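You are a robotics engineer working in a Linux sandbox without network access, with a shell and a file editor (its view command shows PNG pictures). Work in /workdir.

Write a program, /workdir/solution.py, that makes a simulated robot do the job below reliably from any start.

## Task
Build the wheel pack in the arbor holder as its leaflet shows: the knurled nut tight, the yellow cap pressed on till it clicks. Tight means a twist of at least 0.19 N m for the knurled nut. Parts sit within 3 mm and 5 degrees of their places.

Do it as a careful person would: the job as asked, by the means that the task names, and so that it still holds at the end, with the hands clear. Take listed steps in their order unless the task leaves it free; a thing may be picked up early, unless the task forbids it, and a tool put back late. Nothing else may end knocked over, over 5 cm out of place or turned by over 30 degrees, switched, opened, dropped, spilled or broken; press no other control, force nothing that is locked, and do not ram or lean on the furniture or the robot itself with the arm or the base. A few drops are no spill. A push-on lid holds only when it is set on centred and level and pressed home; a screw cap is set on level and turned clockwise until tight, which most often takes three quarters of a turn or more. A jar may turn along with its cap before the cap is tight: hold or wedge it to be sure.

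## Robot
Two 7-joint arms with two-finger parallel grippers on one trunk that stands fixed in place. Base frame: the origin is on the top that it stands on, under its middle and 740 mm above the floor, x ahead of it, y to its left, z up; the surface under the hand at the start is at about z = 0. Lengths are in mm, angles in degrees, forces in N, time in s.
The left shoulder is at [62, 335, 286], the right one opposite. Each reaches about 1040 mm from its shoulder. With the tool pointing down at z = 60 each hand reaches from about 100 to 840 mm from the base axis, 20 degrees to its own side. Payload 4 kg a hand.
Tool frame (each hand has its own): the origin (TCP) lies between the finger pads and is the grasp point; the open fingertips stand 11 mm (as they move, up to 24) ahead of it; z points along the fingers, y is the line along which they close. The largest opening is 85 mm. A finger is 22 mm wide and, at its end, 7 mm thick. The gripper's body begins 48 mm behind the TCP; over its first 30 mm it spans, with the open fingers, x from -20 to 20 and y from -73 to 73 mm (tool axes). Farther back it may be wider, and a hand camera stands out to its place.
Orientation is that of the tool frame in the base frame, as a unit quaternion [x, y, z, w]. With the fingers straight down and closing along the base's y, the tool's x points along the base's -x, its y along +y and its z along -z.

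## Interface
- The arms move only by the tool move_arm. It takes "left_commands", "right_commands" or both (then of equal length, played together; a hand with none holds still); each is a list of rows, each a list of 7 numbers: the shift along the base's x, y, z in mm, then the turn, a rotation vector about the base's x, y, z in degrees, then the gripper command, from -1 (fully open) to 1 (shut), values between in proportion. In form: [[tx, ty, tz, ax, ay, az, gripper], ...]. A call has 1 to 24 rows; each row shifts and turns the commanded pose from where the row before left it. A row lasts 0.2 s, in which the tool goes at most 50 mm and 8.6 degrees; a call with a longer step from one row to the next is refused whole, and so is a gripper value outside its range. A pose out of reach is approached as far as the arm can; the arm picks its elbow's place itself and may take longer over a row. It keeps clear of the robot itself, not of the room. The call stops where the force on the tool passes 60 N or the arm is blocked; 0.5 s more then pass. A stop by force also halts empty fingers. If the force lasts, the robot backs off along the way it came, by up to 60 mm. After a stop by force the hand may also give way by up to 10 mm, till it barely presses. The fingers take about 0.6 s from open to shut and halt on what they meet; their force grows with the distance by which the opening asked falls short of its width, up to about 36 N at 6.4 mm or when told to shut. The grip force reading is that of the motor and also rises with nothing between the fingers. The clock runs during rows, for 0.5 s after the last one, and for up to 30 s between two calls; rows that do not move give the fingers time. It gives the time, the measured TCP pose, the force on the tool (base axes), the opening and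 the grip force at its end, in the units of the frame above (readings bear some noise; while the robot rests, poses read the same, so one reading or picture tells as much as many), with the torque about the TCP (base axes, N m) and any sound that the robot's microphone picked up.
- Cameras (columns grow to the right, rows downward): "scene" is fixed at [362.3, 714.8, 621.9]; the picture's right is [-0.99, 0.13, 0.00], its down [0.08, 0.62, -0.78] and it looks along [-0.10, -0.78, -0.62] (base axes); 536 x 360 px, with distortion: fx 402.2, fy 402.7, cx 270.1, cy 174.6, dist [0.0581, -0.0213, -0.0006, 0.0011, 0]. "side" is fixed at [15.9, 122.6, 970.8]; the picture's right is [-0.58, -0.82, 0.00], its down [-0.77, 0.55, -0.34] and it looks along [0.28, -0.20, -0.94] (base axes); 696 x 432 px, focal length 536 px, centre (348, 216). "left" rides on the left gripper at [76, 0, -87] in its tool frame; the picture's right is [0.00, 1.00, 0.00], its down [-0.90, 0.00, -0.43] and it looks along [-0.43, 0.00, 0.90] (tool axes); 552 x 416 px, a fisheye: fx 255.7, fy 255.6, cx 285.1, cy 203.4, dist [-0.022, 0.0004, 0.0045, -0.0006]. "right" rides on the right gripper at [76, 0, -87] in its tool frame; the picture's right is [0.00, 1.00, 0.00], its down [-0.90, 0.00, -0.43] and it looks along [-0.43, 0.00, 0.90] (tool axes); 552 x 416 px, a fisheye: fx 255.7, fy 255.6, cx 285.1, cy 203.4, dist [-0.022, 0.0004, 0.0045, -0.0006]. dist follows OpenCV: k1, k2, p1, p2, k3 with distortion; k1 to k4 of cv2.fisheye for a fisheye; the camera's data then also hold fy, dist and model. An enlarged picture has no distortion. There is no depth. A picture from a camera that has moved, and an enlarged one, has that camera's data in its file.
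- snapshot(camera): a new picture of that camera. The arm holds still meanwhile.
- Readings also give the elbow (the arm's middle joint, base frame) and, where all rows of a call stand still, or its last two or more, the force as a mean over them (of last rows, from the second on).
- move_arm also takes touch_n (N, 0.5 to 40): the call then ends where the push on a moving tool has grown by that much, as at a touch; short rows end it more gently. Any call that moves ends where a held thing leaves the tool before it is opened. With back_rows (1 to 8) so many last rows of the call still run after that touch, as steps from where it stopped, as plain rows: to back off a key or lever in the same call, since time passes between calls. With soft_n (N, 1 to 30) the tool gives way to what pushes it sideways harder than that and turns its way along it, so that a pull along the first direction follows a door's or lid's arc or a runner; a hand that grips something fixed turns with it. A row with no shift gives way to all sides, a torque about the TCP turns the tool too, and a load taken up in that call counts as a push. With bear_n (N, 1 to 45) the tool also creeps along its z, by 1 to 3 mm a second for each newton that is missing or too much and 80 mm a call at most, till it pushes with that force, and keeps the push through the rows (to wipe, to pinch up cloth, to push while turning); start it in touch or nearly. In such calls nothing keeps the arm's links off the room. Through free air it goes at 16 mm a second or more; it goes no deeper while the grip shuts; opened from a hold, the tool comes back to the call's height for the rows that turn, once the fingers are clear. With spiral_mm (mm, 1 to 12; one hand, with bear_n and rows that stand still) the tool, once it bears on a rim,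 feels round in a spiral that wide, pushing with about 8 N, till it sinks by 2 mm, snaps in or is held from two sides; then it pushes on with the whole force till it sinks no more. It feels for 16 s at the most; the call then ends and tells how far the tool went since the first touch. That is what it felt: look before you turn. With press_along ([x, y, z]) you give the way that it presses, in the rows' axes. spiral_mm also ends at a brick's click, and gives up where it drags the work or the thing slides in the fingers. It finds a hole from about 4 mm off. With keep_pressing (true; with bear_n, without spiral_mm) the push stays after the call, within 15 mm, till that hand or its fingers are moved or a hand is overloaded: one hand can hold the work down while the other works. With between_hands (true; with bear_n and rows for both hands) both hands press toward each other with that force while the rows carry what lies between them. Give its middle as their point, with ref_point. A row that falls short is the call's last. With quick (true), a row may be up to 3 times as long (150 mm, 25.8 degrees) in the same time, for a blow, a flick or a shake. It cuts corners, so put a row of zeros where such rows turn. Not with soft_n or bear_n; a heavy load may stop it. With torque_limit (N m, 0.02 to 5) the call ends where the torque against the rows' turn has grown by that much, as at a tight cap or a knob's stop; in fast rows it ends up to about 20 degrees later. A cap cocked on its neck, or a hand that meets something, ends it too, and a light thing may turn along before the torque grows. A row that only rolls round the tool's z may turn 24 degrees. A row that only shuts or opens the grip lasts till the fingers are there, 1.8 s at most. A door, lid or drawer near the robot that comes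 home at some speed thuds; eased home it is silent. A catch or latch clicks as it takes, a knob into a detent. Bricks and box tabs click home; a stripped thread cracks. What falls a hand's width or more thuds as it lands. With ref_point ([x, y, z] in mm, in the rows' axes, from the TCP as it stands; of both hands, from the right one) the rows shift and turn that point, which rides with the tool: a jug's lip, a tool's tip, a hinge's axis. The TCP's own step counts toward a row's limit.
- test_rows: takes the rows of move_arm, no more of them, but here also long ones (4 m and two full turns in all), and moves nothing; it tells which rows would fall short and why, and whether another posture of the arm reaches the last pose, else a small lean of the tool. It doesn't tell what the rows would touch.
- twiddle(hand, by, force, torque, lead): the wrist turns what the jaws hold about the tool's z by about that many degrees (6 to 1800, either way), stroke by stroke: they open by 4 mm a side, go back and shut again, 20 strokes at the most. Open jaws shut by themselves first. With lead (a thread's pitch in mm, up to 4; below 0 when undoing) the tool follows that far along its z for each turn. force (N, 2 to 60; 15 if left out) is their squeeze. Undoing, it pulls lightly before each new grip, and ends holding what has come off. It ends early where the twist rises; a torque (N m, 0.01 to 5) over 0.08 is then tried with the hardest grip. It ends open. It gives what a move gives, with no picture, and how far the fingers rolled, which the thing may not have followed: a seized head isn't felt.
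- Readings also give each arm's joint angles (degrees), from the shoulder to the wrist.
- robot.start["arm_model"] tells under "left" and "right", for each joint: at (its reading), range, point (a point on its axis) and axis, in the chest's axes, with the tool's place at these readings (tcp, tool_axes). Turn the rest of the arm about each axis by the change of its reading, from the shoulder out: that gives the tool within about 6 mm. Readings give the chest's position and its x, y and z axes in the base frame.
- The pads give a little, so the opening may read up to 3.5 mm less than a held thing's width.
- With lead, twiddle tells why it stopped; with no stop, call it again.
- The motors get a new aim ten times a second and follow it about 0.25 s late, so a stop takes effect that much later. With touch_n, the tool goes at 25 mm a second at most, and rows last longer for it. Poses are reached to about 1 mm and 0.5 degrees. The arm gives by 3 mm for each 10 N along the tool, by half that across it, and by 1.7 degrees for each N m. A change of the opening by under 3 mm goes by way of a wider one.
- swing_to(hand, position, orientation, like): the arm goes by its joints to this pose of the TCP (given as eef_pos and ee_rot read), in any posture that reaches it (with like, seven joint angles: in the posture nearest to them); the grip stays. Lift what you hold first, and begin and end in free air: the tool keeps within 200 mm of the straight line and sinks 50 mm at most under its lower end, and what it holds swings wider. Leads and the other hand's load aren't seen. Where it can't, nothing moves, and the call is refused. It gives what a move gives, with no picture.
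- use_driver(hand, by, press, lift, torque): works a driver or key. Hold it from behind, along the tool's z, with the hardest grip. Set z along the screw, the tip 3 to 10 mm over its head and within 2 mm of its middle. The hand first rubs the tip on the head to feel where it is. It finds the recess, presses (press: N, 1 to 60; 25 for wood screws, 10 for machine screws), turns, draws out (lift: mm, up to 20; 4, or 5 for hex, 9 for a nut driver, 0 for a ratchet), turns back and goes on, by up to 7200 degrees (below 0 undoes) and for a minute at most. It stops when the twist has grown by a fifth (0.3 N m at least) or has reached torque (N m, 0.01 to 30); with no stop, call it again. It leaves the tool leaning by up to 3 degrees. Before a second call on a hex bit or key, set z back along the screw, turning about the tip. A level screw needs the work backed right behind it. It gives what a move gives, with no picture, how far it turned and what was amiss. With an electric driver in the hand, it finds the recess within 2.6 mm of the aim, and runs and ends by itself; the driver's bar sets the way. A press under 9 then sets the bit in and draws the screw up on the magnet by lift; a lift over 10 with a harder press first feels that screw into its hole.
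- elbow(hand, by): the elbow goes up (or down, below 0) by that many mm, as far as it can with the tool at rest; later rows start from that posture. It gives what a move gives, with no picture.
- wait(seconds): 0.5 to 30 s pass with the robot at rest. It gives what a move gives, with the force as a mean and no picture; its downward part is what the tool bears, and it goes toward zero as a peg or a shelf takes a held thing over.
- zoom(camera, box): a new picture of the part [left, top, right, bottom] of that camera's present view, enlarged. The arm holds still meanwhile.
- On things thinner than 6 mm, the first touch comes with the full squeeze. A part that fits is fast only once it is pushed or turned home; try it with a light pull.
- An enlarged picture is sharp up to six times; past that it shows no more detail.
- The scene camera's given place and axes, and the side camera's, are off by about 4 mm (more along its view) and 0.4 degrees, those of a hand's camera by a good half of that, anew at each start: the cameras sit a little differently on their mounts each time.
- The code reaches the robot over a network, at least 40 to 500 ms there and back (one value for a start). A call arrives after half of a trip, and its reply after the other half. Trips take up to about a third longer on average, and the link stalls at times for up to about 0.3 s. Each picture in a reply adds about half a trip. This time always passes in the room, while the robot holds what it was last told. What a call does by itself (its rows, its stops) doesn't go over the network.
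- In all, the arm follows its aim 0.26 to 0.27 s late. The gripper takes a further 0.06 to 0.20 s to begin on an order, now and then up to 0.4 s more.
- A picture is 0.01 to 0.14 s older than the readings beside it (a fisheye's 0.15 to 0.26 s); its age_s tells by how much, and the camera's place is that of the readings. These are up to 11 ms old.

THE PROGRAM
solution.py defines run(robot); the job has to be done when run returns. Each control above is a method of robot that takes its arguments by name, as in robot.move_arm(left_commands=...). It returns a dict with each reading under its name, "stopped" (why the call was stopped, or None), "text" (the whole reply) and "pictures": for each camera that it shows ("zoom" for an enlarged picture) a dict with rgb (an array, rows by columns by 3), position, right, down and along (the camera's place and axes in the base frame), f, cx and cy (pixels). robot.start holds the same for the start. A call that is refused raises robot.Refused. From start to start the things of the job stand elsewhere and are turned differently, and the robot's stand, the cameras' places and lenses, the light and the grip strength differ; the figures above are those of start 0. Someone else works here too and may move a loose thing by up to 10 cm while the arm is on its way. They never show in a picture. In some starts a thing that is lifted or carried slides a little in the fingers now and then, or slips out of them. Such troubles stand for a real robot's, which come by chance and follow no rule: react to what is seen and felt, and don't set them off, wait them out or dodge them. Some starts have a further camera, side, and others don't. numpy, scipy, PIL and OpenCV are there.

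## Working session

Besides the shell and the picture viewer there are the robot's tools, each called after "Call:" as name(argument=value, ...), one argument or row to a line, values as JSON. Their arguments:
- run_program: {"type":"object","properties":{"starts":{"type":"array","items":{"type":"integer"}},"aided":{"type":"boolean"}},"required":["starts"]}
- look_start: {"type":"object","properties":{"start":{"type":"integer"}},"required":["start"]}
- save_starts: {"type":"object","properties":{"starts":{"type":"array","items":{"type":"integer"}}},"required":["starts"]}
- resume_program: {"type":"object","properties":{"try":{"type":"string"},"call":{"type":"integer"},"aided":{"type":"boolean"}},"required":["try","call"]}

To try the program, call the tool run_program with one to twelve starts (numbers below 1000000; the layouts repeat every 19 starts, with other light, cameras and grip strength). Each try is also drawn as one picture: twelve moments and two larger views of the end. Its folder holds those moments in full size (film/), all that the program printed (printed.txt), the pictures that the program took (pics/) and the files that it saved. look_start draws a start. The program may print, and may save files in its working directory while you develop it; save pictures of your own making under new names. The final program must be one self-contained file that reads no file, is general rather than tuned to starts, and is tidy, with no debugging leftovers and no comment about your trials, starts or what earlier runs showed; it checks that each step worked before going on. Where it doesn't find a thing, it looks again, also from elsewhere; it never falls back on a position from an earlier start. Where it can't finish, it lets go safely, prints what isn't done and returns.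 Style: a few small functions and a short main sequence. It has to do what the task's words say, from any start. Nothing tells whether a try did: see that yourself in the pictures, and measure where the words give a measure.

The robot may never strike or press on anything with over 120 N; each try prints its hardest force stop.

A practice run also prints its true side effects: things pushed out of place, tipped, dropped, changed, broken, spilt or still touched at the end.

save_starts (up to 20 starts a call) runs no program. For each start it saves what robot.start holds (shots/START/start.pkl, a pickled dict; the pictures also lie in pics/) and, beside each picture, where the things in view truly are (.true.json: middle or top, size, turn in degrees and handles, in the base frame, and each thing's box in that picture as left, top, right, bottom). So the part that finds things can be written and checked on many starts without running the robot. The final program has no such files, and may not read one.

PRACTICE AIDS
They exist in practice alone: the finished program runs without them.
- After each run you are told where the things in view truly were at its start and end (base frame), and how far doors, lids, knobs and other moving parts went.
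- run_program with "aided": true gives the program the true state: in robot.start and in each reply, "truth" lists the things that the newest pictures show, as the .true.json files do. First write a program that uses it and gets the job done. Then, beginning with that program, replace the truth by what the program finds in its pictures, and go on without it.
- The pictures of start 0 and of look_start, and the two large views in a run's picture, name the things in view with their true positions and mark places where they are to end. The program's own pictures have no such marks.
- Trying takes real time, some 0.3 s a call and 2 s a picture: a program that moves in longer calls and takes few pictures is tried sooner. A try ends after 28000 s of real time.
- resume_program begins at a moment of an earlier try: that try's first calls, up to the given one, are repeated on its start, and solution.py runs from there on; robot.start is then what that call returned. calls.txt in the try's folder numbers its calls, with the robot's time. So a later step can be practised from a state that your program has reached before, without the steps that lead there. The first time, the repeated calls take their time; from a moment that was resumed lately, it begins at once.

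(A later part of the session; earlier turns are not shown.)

```bash
cd /workdir && cmp solution.py runs/final_030.py && echo same; wc -l solution.py; ls runs | tail -30
```

```text
same
1782 solution.py
026_start106
026_start108
026_start114
026_start120
026_start121
026_start95
027_start133
027_start134
027_start135
027_start136
027_start137
027_start138
027_start139
027_start140
027_start141
027_start142
028_start139
029_start133
030_start143
030_start144
030_start145
030_start146
030_start147
030_start148
030_start149
030_start150
030_start151
030_start158
final_027.py
final_030.py
```

View /workdir/runs/030_start143/film.png

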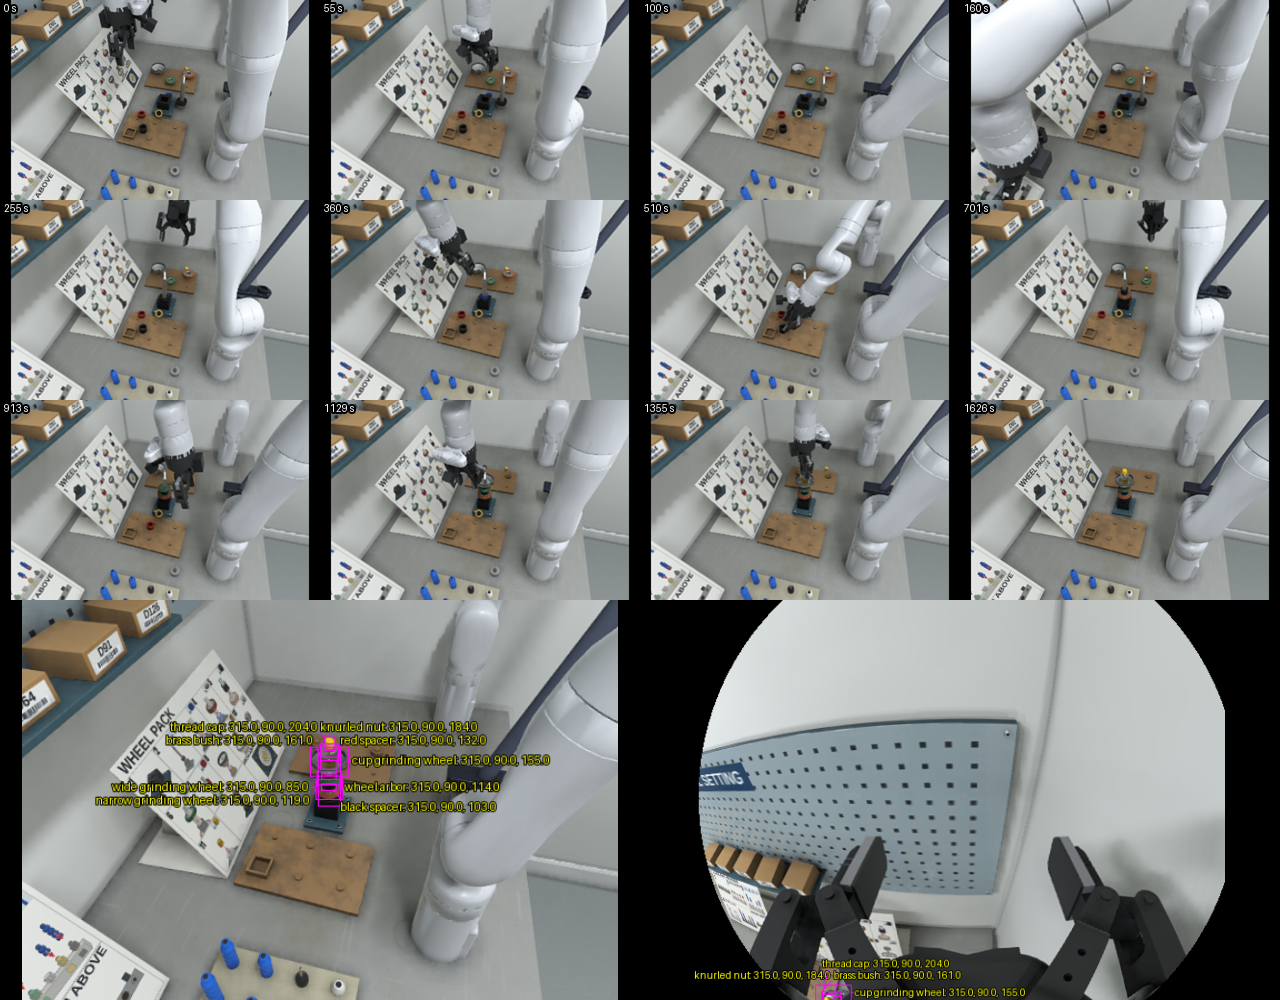

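```bash
cd /workdir; df -h /workdir | tail -1; free -m
```

```text
/dev/vda        252G  9.4G   72G  12% /
               total        used        free      shared  buff/cache   available
Mem:            3984         333        3660          13         228        3650
Swap:              0           0           0
```

Call:
run_program(
  starts=[152,153,154,155,156,157,159,160,161],
)

```text
start 152: the program ran to its end; ended at 1502 s after 602 calls; force stops 0; side effects: none; picture: runs/031_start152/film.png
truly, at the start (base frame, mm): wheel arbor middle [287.0, 215.0, 23.0], turned 0.0 degrees; blue spacer middle [214.0, 163.0, 15.0], turned -7.0 degrees; wide grinding wheel middle [204.0, -175.0, 30.0], turned -93.0 degrees; black spacer middle [166.0, 47.0, 12.0], turned 24.0 degrees; narrow grinding wheel middle [287.0, -109.0, 28.0], turned -93.0 degrees; red spacer middle [244.0, 339.0, 16.0], turned -75.0 degrees; cup grinding wheel middle [364.0, -177.0, 38.0], turned -93.0 degrees; brass bush middle [148.0, 200.0, 14.0], turned 144.0 degrees; knurled nut middle [417.0, 78.0, 8.0], turned -128.0 degrees; thread cap middle [225.0, -254.0, 9.0], turned -115.0 degrees; wheel pack leaflet middle [579.0, 40.0, 133.0], turned -90.0 degrees; wheel carton middle [628.0, 85.0, 440.0], turned -94.0 degrees; wheel carton middle [624.0, 218.0, 440.0], turned -86.0 degrees; wheel board middle [285.0, -144.0, 15.0], turned -93.0 degrees; spacer board middle [336.0, 245.0, 13.0], turned -92.0 degrees; wheel carton middle [632.0, 350.0, 440.0], turned -90.0 degrees
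truly, at the end (base frame, mm): wheel arbor middle [315.0, 40.0, 114.0], turned -92.0 degrees; blue spacer middle [315.0, 40.0, 72.0], turned 29.0 degrees; wide grinding wheel middle [315.0, 40.0, 85.0], turned -62.0 degrees; black spacer middle [315.0, 40.0, 103.0], turned -10.0 degrees; narrow grinding wheel middle [315.0, 40.0, 119.0], turned -62.0 degrees; red spacer middle [315.0, 40.0, 132.0], turned -30.0 degrees; cup grinding wheel middle [315.0, 40.0, 155.0], turned -118.0 degrees; brass bush middle [315.0, 40.0, 161.0], turned 122.0 degrees; knurled nut middle [315.0, 40.0, 184.0], turned -107.0 degrees; thread cap middle [315.0, 40.0, 204.0], turned -87.0 degrees
The arbor needs another grip.
The wheel pack is built.

start 153: the program ran to its end; ended at 1471 s after 602 calls; force stops 0; side effects: none; picture: runs/031_start153/film.png
truly, at the start (base frame, mm): wheel arbor middle [397.0, 259.0, 92.0], turned 50.0 degrees; blue spacer middle [250.0, 56.0, 8.0], turned 150.0 degrees; wide grinding wheel middle [158.0, -177.0, 30.0], turned -108.0 degrees; black spacer middle [201.0, 160.0, 12.0], turned -104.0 degrees; narrow grinding wheel middle [255.0, -135.0, 28.0], turned -108.0 degrees; red spacer middle [488.0, 88.0, 21.0], turned -127.0 degrees; cup grinding wheel middle [312.0, -221.0, 38.0], turned -108.0 degrees; brass bush middle [442.0, -47.0, 14.0], turned 118.0 degrees; knurled nut middle [477.0, 9.0, 8.0], turned -91.0 degrees; thread cap middle [139.0, -95.0, 21.0], turned -133.0 degrees; wheel carton middle [674.0, 168.0, 440.0], turned -86.0 degrees; spacer board middle [365.0, 155.0, 13.0], turned -90.0 degrees; wheel pack leaflet middle [626.0, -21.0, 133.0], turned -90.0 degrees; wheel carton middle [678.0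, 35.0, 440.0], turned -94.0 degrees; long hose middle [440.0, 365.0, 51.0], turned -90.0 degrees; medium hose middle [380.0, 365.0, 42.0], turned -90.0 degrees
truly, at the end (base frame, mm): wheel arbor middle [365.0, -10.0, 114.0], turned -2.0 degrees; blue spacer middle [365.0, -10.0, 72.0], turned 90.0 degrees; wide grinding wheel middle [365.0, -10.0, 85.0], turned -65.0 degrees; black spacer middle [365.0, -10.0, 103.0], turned -113.0 degrees; narrow grinding wheel middle [365.0, -10.0, 119.0], turned -73.0 degrees; red spacer middle [365.0, -10.0, 132.0], turned -151.0 degrees; cup grinding wheel middle [365.0, -10.0, 155.0], turned -48.0 degrees; brass bush middle [365.0, -10.0, 161.0], turned 151.0 degrees; knurled nut middle [365.0, -10.0, 184.0], turned -62.0 degrees; thread cap middle [365.0, -10.0, 204.0], turned -122.0 degrees
The blue spacer has moved.
The blue spacer is not where it was seen.
The wheel pack is built.

start 154: the program ran to its end; ended at 1491 s after 586 calls; force stops 0; side effects: none; picture: runs/031_start154/film.png
truly, at the start (base frame, mm): wheel arbor middle [309.0, 239.0, 104.0], turned -69.0 degrees; blue spacer middle [204.0, 28.0, 8.0], turned 46.0 degrees; wide grinding wheel middle [305.0, -305.0, 30.0], turned -68.0 degrees; black spacer middle [458.0, 72.0, 12.0], turned 2.0 degrees; narrow grinding wheel middle [353.0, -210.0, 28.0], turned -68.0 degrees; red spacer middle [242.0, 113.0, 21.0], turned -25.0 degrees; cup grinding wheel middle [452.0, -241.0, 38.0], turned -68.0 degrees; brass bush middle [454.0, -24.0, 14.0], turned -48.0 degrees; knurled nut middle [212.0, 225.0, 20.0], turned 81.0 degrees; thread cap middle [364.0, -116.0, 9.0], turned 173.0 degrees; wheel pack leaflet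 middle [629.0, -10.0, 133.0], turned -90.0 degrees; wheel carton middle [674.0, 168.0, 440.0], turned -86.0 degrees; wheel carton middle [678.0, 35.0, 440.0], turned -94.0 degrees; spacer board middle [279.0, 190.0, 13.0], turned -78.0 degrees; long hose middle [440.0, 365.0, 51.0], turned -90.0 degrees; wheel carton middle [682.0, 300.0, 440.0], turned -90.0 degrees
truly, at the end (base frame, mm): wheel arbor middle [365.0, -10.0, 114.0], turned -92.0 degrees; blue spacer middle [365.0, -10.0, 72.0], turned 44.0 degrees; wide grinding wheel middle [365.0, -10.0, 85.0], turned -64.0 degrees; black spacer middle [365.0, -10.0, 103.0], turned -1.0 degrees; narrow grinding wheel middle [365.0, -10.0, 119.0], turned -2.0 degrees; red spacer middle [365.0, -10.0, 132.0], turned -62.0 degrees; cup grinding wheel middle [365.0, -10.0, 155.0], turned -73.0 degrees; brass bush middle [365.0, -10.0, 161.0], turned -78.0 degrees; knurled nut middle [365.0, -10.0, 184.0], turned 74.0 degrees; thread cap middle [365.0, -10.0, 204.0], turned 34.0 degrees
The yellow cap needs another grip.
The wheel pack is built.

start 155: the program ran to its end; ended at 1358 s after 560 calls; force stops 0; side effects: none; picture: runs/031_start155/film.png
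truly, at the start (base frame, mm): wheel arbor middle [254.0, 137.0, 104.0], turned -62.0 degrees; blue spacer middle [249.0, -43.0, 8.0], turned -95.0 degrees; wide grinding wheel middle [196.0, -266.0, 30.0], turned -91.0 degrees; black spacer middle [147.0, -89.0, 12.0], turned 129.0 degrees; narrow grinding wheel middle [277.0, -197.0, 28.0], turned -91.0 degrees; red spacer middle [147.0, 157.0, 9.0], turned 54.0 degrees; cup grinding wheel middle [356.0, -263.0, 38.0], turned -91.0 degrees; brass bush middle [327.0, 255.0, 15.0], turned -1.0 degrees; knurled nut middle [173.0, 54.0, 8.0], turned -174.0 degrees; thread cap middle [348.0, -361.0, 9.0], turned 21.0 degrees; wheel carton middle [628.0, -15.0, 440.0], turned -94.0 degrees; wheel carton middle [624.0, 118.0, 440.0], turned -86.0 degrees; wheel pack leaflet middle [572.0, -65.0, 133.0], turned -88.0 degrees; wheel carton middle [632.0, 250.0, 440.0], turned -90.0 degrees; spacer board middle [324.0, 141.0, 13.0], turned -93.0 degrees; wheel carton middle [628.0, 383.0, 440.0], turned -92.0 degrees
truly, at the end (base frame, mm): wheel arbor middle [315.0, -60.0, 114.0], turned -92.0 degrees; blue spacer middle [315.0, -60.0, 72.0], turned -63.0 degrees; wide grinding wheel middle [315.0, -60.0, 85.0], turned -71.0 degrees; black spacer middle [315.0, -60.0, 103.0], turned 151.0 degrees; narrow grinding wheel middle [315.0, -60.0, 119.0], turned -109.0 degrees; red spacer middle [315.0, -60.0, 132.0], turned 43.0 degrees; cup grinding wheel middle [315.0, -60.0, 155.0], turned -88.0 degrees; brass bush middle [315.0, -60.0, 161.0], turned -48.0 degrees; knurled nut middle [315.0, -60.0, 184.0], turned 138.0 degrees; thread cap middle [315.0, -60.0, 204.0], turned 32.0 degrees
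The wheel pack is built.

start 156: the program ran to its end; ended at 1289 s after 545 calls; force stops 0; side effects: none; picture: runs/031_start156/film.png
truly, at the start (base frame, mm): wheel arbor middle [531.0, 249.0, 92.0], turned 78.0 degrees; blue spacer middle [427.0, -56.0, 8.0], turned -167.0 degrees; wide grinding wheel middle [303.0, -213.0, 30.0], turned -90.0 degrees; black spacer middle [496.0, -26.0, 12.0], turned -61.0 degrees; narrow grinding wheel middle [384.0, -144.0, 28.0], turned -90.0 degrees; red spacer middle [371.0, 299.0, 9.0], turned -145.0 degrees; cup grinding wheel middle [464.0, -209.0, 38.0], turned -90.0 degrees; brass bush middle [199.0, 240.0, 14.0], turned 79.0 degrees; knurled nut middle [224.0, 80.0, 8.0], turned 178.0 degrees; thread cap middle [212.0, -224.0, 9.0], turned 112.0 degrees; wheel carton middle [678.0, 35.0, 440.0], turned -94.0 degrees; wheel pack leaflet middle [629.0, -10.0, 133.0], turned -90.0 degrees; wheel carton middle [674.0, 168.0, 440.0], turned -86.0 degrees; wheel board middle [384.0, -179.0, 15.0], turned -90.0 degrees; spacer board middle [343.0, 195.0, 13.0], turned -86.0 degrees; wheel carton middle [682.0, 300.0, 440.0], turned -90.0 degrees
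truly, at the end (base frame, mm): wheel arbor middle [365.0, -10.0, 114.0], turned 88.0 degrees; blue spacer middle [365.0, -10.0, 72.0], turned -170.0 degrees; wide grinding wheel middle [365.0, -10.0, 85.0], turned -73.0 degrees; black spacer middle [365.0, -10.0, 103.0], turned -49.0 degrees; narrow grinding wheel middle [365.0, -10.0, 119.0], turned -122.0 degrees; red spacer middle [365.0, -10.0, 132.0], turned 173.0 degrees; cup grinding wheel middle [365.0, -10.0, 155.0], turned -89.0 degrees; brass bush middle [365.0, -10.0, 161.0], turned 88.0 degrees; knurled nut middle [365.0, -10.0, 184.0], turned 175.0 degrees; thread cap middle [365.0, -10.0, 204.0], turned 108.0 degrees
The wheel pack is built.

start 157: the program ran to its end; ended at 1581 s after 671 calls; force stops 0; side effects: none; picture: runs/031_start157/film.png
truly, at the start (base frame, mm): wheel arbor middle [214.0, 133.0, 92.0], turned -63.0 degrees; blue spacer middle [491.0, 167.0, 8.0], turned -102.0 degrees; wide grinding wheel middle [241.0, -137.0, 30.0], turned -91.0 degrees; black spacer middle [278.0, 381.0, 18.0], turned -170.0 degrees; narrow grinding wheel middle [322.0, -68.0, 28.0], turned -91.0 degrees; red spacer middle [216.0, 247.0, 9.0], turned 125.0 degrees; cup grinding wheel middle [401.0, -134.0, 38.0], turned -91.0 degrees; brass bush middle [379.0, 161.0, 14.0], turned -146.0 degrees; knurled nut middle [285.0, 23.0, 8.0], turned -88.0 degrees; thread cap middle [357.0, 5.0, 9.0], turned 152.0 degrees; wheel carton middle [678.0, 135.0, 440.0], turned -94.0 degrees; wheel pack leaflet middle [629.0, 90.0, 133.0], turned -90.0 degrees; wheel carton middle [674.0, 267.0, 440.0], turned -86.0 degrees; spacer board middle [382.0, 289.0, 13.0], turned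 -89.0 degrees; wheel carton middle [682.0, 400.0, 440.0], turned -90.0 degrees; wheel board middle [321.0, -103.0, 15.0], turned -91.0 degrees
truly, at the end (base frame, mm): wheel arbor middle [365.0, 90.0, 114.0], turned -92.0 degrees; blue spacer middle [365.0, 90.0, 72.0], turned -86.0 degrees; wide grinding wheel middle [365.0, 90.0, 85.0], turned -61.0 degrees; black spacer middle [365.0, 90.0, 103.0], turned 131.0 degrees; narrow grinding wheel middle [365.0, 90.0, 119.0], turned -42.0 degrees; red spacer middle [365.0, 90.0, 132.0], turned -72.0 degrees; cup grinding wheel middle [365.0, 90.0, 155.0], turned -86.0 degrees; brass bush middle [365.0, 90.0, 161.0], turned 173.0 degrees; knurled nut middle [365.0, 90.0, 184.0], turned -87.0 degrees; thread cap middle [365.0, 90.0, 204.0], turned 168.0 degrees
The blue spacer slipped.
The red spacer slipped.
The wheel pack is built.

start 159: the program ran to its end; ended at 1835 s after 745 calls; force stops 0; side effects: none; picture: runs/031_start159/film.png
truly, at the start (base frame, mm): wheel arbor middle [510.0, 401.0, 17.0], turned -178.0 degrees; blue spacer middle [281.0, 91.0, 8.0], turned 14.0 degrees; wide grinding wheel middle [189.0, -194.0, 30.0], turned -107.0 degrees; black spacer middle [228.0, 285.0, 12.0], turned 166.0 degrees; narrow grinding wheel middle [286.0, -151.0, 28.0], turned -107.0 degrees; red spacer middle [364.0, 177.0, 21.0], turned 102.0 degrees; cup grinding wheel middle [344.0, -236.0, 38.0], turned -107.0 degrees; brass bush middle [479.0, 74.0, 14.0], turned -7.0 degrees; knurled nut middle [338.0, 70.0, 8.0], turned 177.0 degrees; thread cap middle [216.0, -38.0, 9.0], turned 95.0 degrees; wheel carton middle [674.0, 168.0, 440.0], turned -86.0 degrees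; wheel carton middle [678.0, 35.0, 440.0], turned -94.0 degrees; wheel carton middle [682.0, 300.0, 440.0], turned -90.0 degrees; spacer board middle [386.0, 189.0, 13.0], turned -91.0 degrees; wheel pack leaflet middle [630.0, -26.0, 133.0], turned -90.0 degrees; long hose middle [440.0, 365.0, 51.0], turned -90.0 degrees
truly, at the end (base frame, mm): wheel arbor middle [365.0, -10.0, 114.0], turned -2.0 degrees; blue spacer middle [365.0, -10.0, 72.0], turned -18.0 degrees; wide grinding wheel middle [365.0, -10.0, 85.0], turned -82.0 degrees; black spacer middle [365.0, -10.0, 103.0], turned 163.0 degrees; narrow grinding wheel middle [365.0, -10.0, 119.0], turned -115.0 degrees; red spacer middle [365.0, -10.0, 132.0], turned 41.0 degrees; cup grinding wheel middle [365.0, -10.0, 155.0], turned -95.0 degrees; brass bush middle [365.0, -10.0, 161.0], turned -26.0 degrees; knurled nut middle [365.0, -10.0, 184.0], turned 153.0 degrees; thread cap middle [365.0, -10.0, 204.0], turned 64.0 degrees
The arbor needs another grip.
The arbor needs another grip.
The blue spacer slipped.
The red spacer slipped.
The wheel pack is built.

start 160: the program ran to its end; ended at 1400 s after 580 calls; force stops 0; side effects: none; picture: runs/031_start160/film.png
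truly, at the start (base frame, mm): wheel arbor middle [384.0, 142.0, 104.0], turned -126.0 degrees; blue spacer middle [216.0, 303.0, 8.0], turned -83.0 degrees; wide grinding wheel middle [245.0, -157.0, 30.0], turned -98.0 degrees; black spacer middle [492.0, 400.0, 12.0], turned 138.0 degrees; narrow grinding wheel middle [334.0, -98.0, 28.0], turned -98.0 degrees; red spacer middle [316.0, 144.0, 16.0], turned -178.0 degrees; cup grinding wheel middle [404.0, -173.0, 38.0], turned -98.0 degrees; brass bush middle [474.0, 22.0, 14.0], turned 52.0 degrees; knurled nut middle [485.0, 131.0, 8.0], turned -109.0 degrees; thread cap middle [243.0, 128.0, 9.0], turned -14.0 degrees; wheel carton middle [678.0, 135.0, 440.0], turned -94.0 degrees; wheel carton middle [674.0, 268.0, 440.0], turned -86.0 degrees; wheel pack leaflet middle [629.0, 90.0, 133.0], turned -90.0 degrees; wheel board middle [329.0, -133.0, 15.0], turned -98.0 degrees; spacer board middle [370.0, 280.0, 13.0], turned -90.0 degrees; wheel carton middle [682.0, 400.0, 440.0], turned -90.0 degrees
truly, at the end (base frame, mm): wheel arbor middle [365.0, 90.0, 114.0], turned -92.0 degrees; blue spacer middle [365.0, 90.0, 72.0], turned 165.0 degrees; wide grinding wheel middle [365.0, 90.0, 85.0], turned -70.0 degrees; black spacer middle [365.0, 90.0, 103.0], turned 116.0 degrees; narrow grinding wheel middle [365.0, 90.0, 119.0], turned -67.0 degrees; red spacer middle [365.0, 90.0, 132.0], turned 173.0 degrees; cup grinding wheel middle [365.0, 90.0, 155.0], turned -103.0 degrees; brass bush middle [365.0, 90.0, 161.0], turned 43.0 degrees; knurled nut middle [365.0, 90.0, 184.0], turned -71.0 degrees; thread cap middle [365.0, 90.0, 204.0], turned -44.0 degrees
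The brass bush slipped.
The wheel pack is built.

start 161: the program ran to its end; ended at 1370 s after 560 calls; force stops 0; side effects: none; picture: runs/031_start161/film.png
truly, at the start (base frame, mm): wheel arbor middle [411.0, 288.0, 104.0], turned -101.0 degrees; blue spacer middle [438.0, -46.0, 8.0], turned 125.0 degrees; wide grinding wheel middle [227.0, -250.0, 30.0], turned -80.0 degrees; black spacer middle [204.0, 56.0, 12.0], turned -56.0 degrees; narrow grinding wheel middle [294.0, -167.0, 28.0], turned -80.0 degrees; red spacer middle [420.0, 30.0, 16.0], turned 54.0 degrees; cup grinding wheel middle [384.0, -217.0, 38.0], turned -80.0 degrees; brass bush middle [215.0, 269.0, 14.0], turned -33.0 degrees; knurled nut middle [189.0, 199.0, 8.0], turned 170.0 degrees; thread cap middle [267.0, 50.0, 9.0], turned -35.0 degrees; wheel carton middle [674.0, 168.0, 440.0], turned -86.0 degrees; wheel carton middle [678.0, 35.0, 440.0], turned -94.0 degrees; wheel carton middle [682.0, 300.0, 440.0], turned -90.0 degrees; wheel pack leaflet middle [630.0, 18.0, 133.0], turned -91.0 degrees; spacer board middle [373.0, 214.0, 13.0], turned -88.0 degrees; long hose middle [440.0, 365.0, 51.0], turned -90.0 degrees
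truly, at the end (base frame, mm): wheel arbor middle [365.0, -10.0, 114.0], turned 178.0 degrees; blue spacer middle [365.0, -10.0, 72.0], turned 144.0 degrees; wide grinding wheel middle [365.0, -10.0, 85.0], turned -61.0 degrees; black spacer middle [365.0, -10.0, 103.0], turned -86.0 degrees; narrow grinding wheel middle [365.0, -10.0, 119.0], turned -98.0 degrees; red spacer middle [365.0, -10.0, 132.0], turned 3.0 degrees; cup grinding wheel middle [365.0, -10.0, 155.0], turned -57.0 degrees; brass bush middle [365.0, -10.0, 161.0], turned -18.0 degrees; knurled nut middle [365.0, -10.0, 184.0], turned 115.0 degrees; thread cap middle [365.0, -10.0, 204.0], turned -54.0 degrees
The wheel pack is built.
```

```bash
cd /workdir && cmp solution.py runs/final_030.py && echo same
for d in runs/030_start* runs/031_start*; do echo "== $d: $(tr '\n' '|' < $d/printed.txt)"; done; ls runs/031_start159; grep -n -i "twiddle\|torque_limit" runs/031_start159/calls.txt | cut -c1-260 | tail -20
```

```text
same
== runs/030_start143: The narrow wheel slipped.|The narrow wheel slipped.|The red spacer has moved.|The red spacer is not where it was seen.|The wheel pack is built.|
== runs/030_start144: The arbor needs another grip.|The black spacer slipped.|The wheel pack is built.|
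== runs/030_start145: The knurled nut slipped.|The wheel pack is built.|
== runs/030_start146: The arbor needs another grip.|The yellow cap needs another grip.|The wheel pack is built.|
== runs/030_start147: The wheel pack is built.|
== runs/030_start148: The wheel pack is built.|
== runs/030_start149: The wheel pack is built.|
== runs/030_start150: The knurled nut slipped.|The wheel pack is built.|
== runs/030_start151: The wheel pack is built.|
== runs/030_start158: The arbor needs another grip.|The wheel pack is built.|
== runs/031_start152: The arbor needs another grip.|The wheel pack is built.|
== runs/031_start153: The blue spacer has moved.|The blue spacer is not where it was seen.|The wheel pack is built.|
== runs/031_start154: The yellow cap needs another grip.|The wheel pack is built.|
== runs/031_start155: The wheel pack is built.|
== runs/031_start156: The wheel pack is built.|
== runs/031_start157: The blue spacer slipped.|The red spacer slipped.|The wheel pack is built.|
== runs/031_start159: The arbor needs another grip.|The arbor needs another grip.|The blue spacer slipped.|The red spacer slipped.|The wheel pack is built.|
== runs/031_start160: The brass bush slipped.|The wheel pack is built.|
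== runs/031_start161: The wheel pack is built.|
calls.txt
film
film.png
pics
printed.txt
solution.py
671:671 1567.0 s twiddle
672:672 1630.4 s twiddle
673:673 1684.6 s twiddle
```

View /workdir/runs/031_start159/film.png

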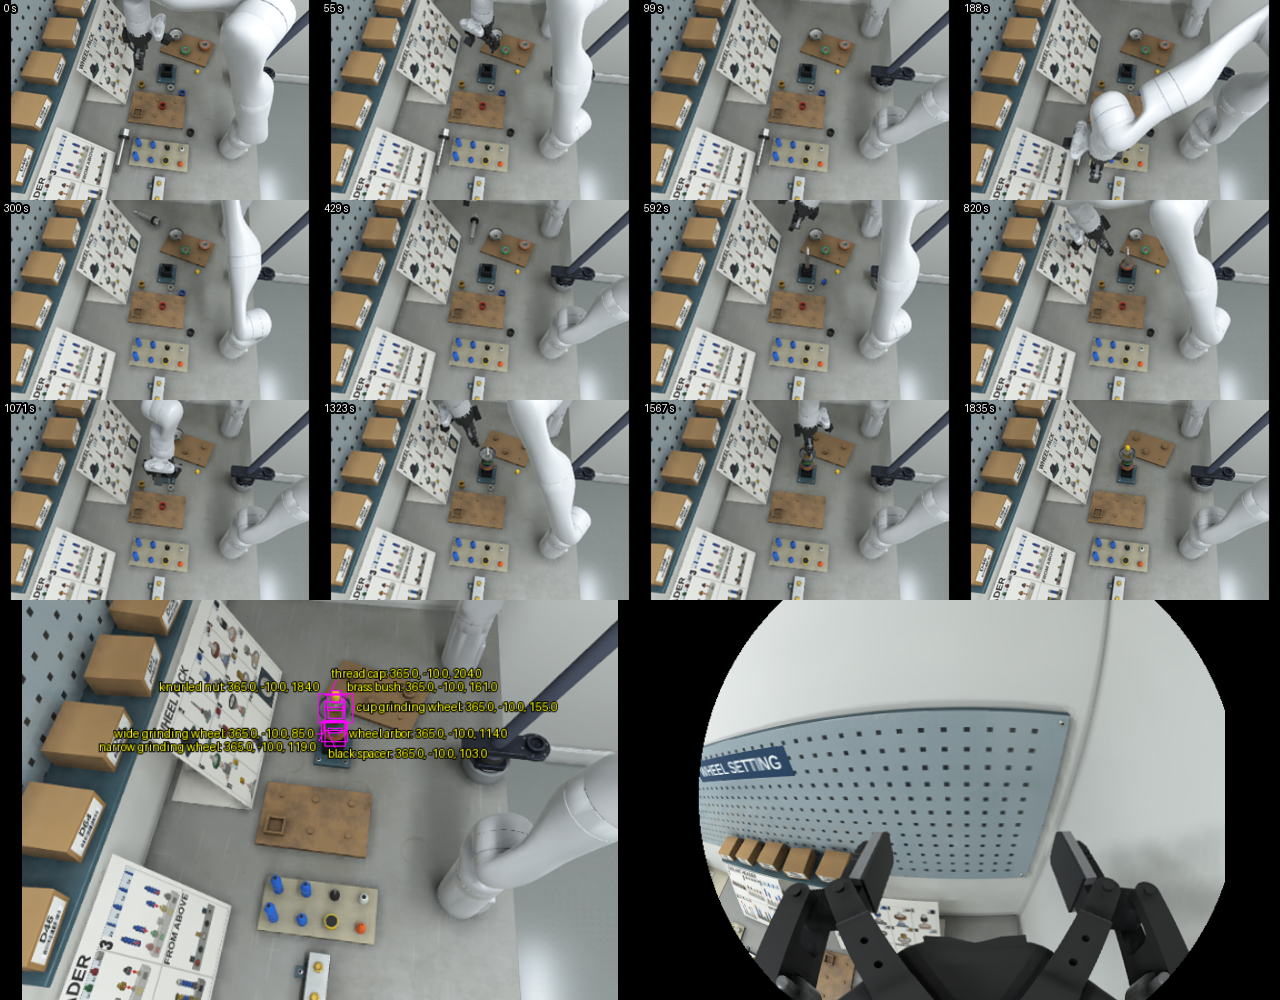

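```bash
cd /workdir && grep -n -i "twiddle\|torque\|snap\|click" solution.py; echo; sed -n '/^def run(robot)/,$p' solution.py; python3 -m py_compile solution.py && echo compiles; grep -n "open(\|pickle\|imread\|imwrite\|truth" solution.py
```

```text
840:        self.clicked = False
890:        self.clicked |= any(f"heard: {sound}" in self.reading["text"] for sound in ("snap", "click"))
1542:    arm.hold, arm.clicked = replace(plan.hold, pose=(centre * [1, 0, 1], plan.hold.pose[1])), False
1605:    arm.play([[0, 0, 0, 0, 0, way / count]] * count, bear_n=8, press_along=DOWN, ref_point=axis.tolist(), torque_limit=0.25)
1714:        if arm.call("twiddle", by=1800, lead=PITCH, force=15, torque=TIGHT) or start - arm.pose[0][2] > left + 3:
1718:    tight = "torque" in (arm.play([[0, 0, 0, 0, 0, -0.4]] * 24, torque_limit=0.25) or "")
1726:    """Presses on the cap with the shut fingertips, a little harder each time, till it clicks."""
1730:        if arm.clicked:
1733:    if not (arm.clicked and check_seat(job, cap, 0)):
1734:        raise Failed("the cap did not click")

def run(robot):
    job = Job(robot)
    arbor, *rings, nut, cap = job.parts
    try:
        persist(job, 2, locate_holder)
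        persist(job, 2, survey)
        make_room(job)
        persist(job, 12, fit, arbor)
        make_room(job)
        for part in rings + [nut]:
            persist(job, 12, fit, part)
        persist(job, 3, tighten, nut)
        persist(job, 12, fit, cap)
        persist(job, 2, press, cap)
        print("The wheel pack is built.")
    except Failed:
        print("Not done:", ", ".join(part.name for part in job.parts if part.loose or not part.fitted))
    finally:
        withdraw(job)
compiles
```

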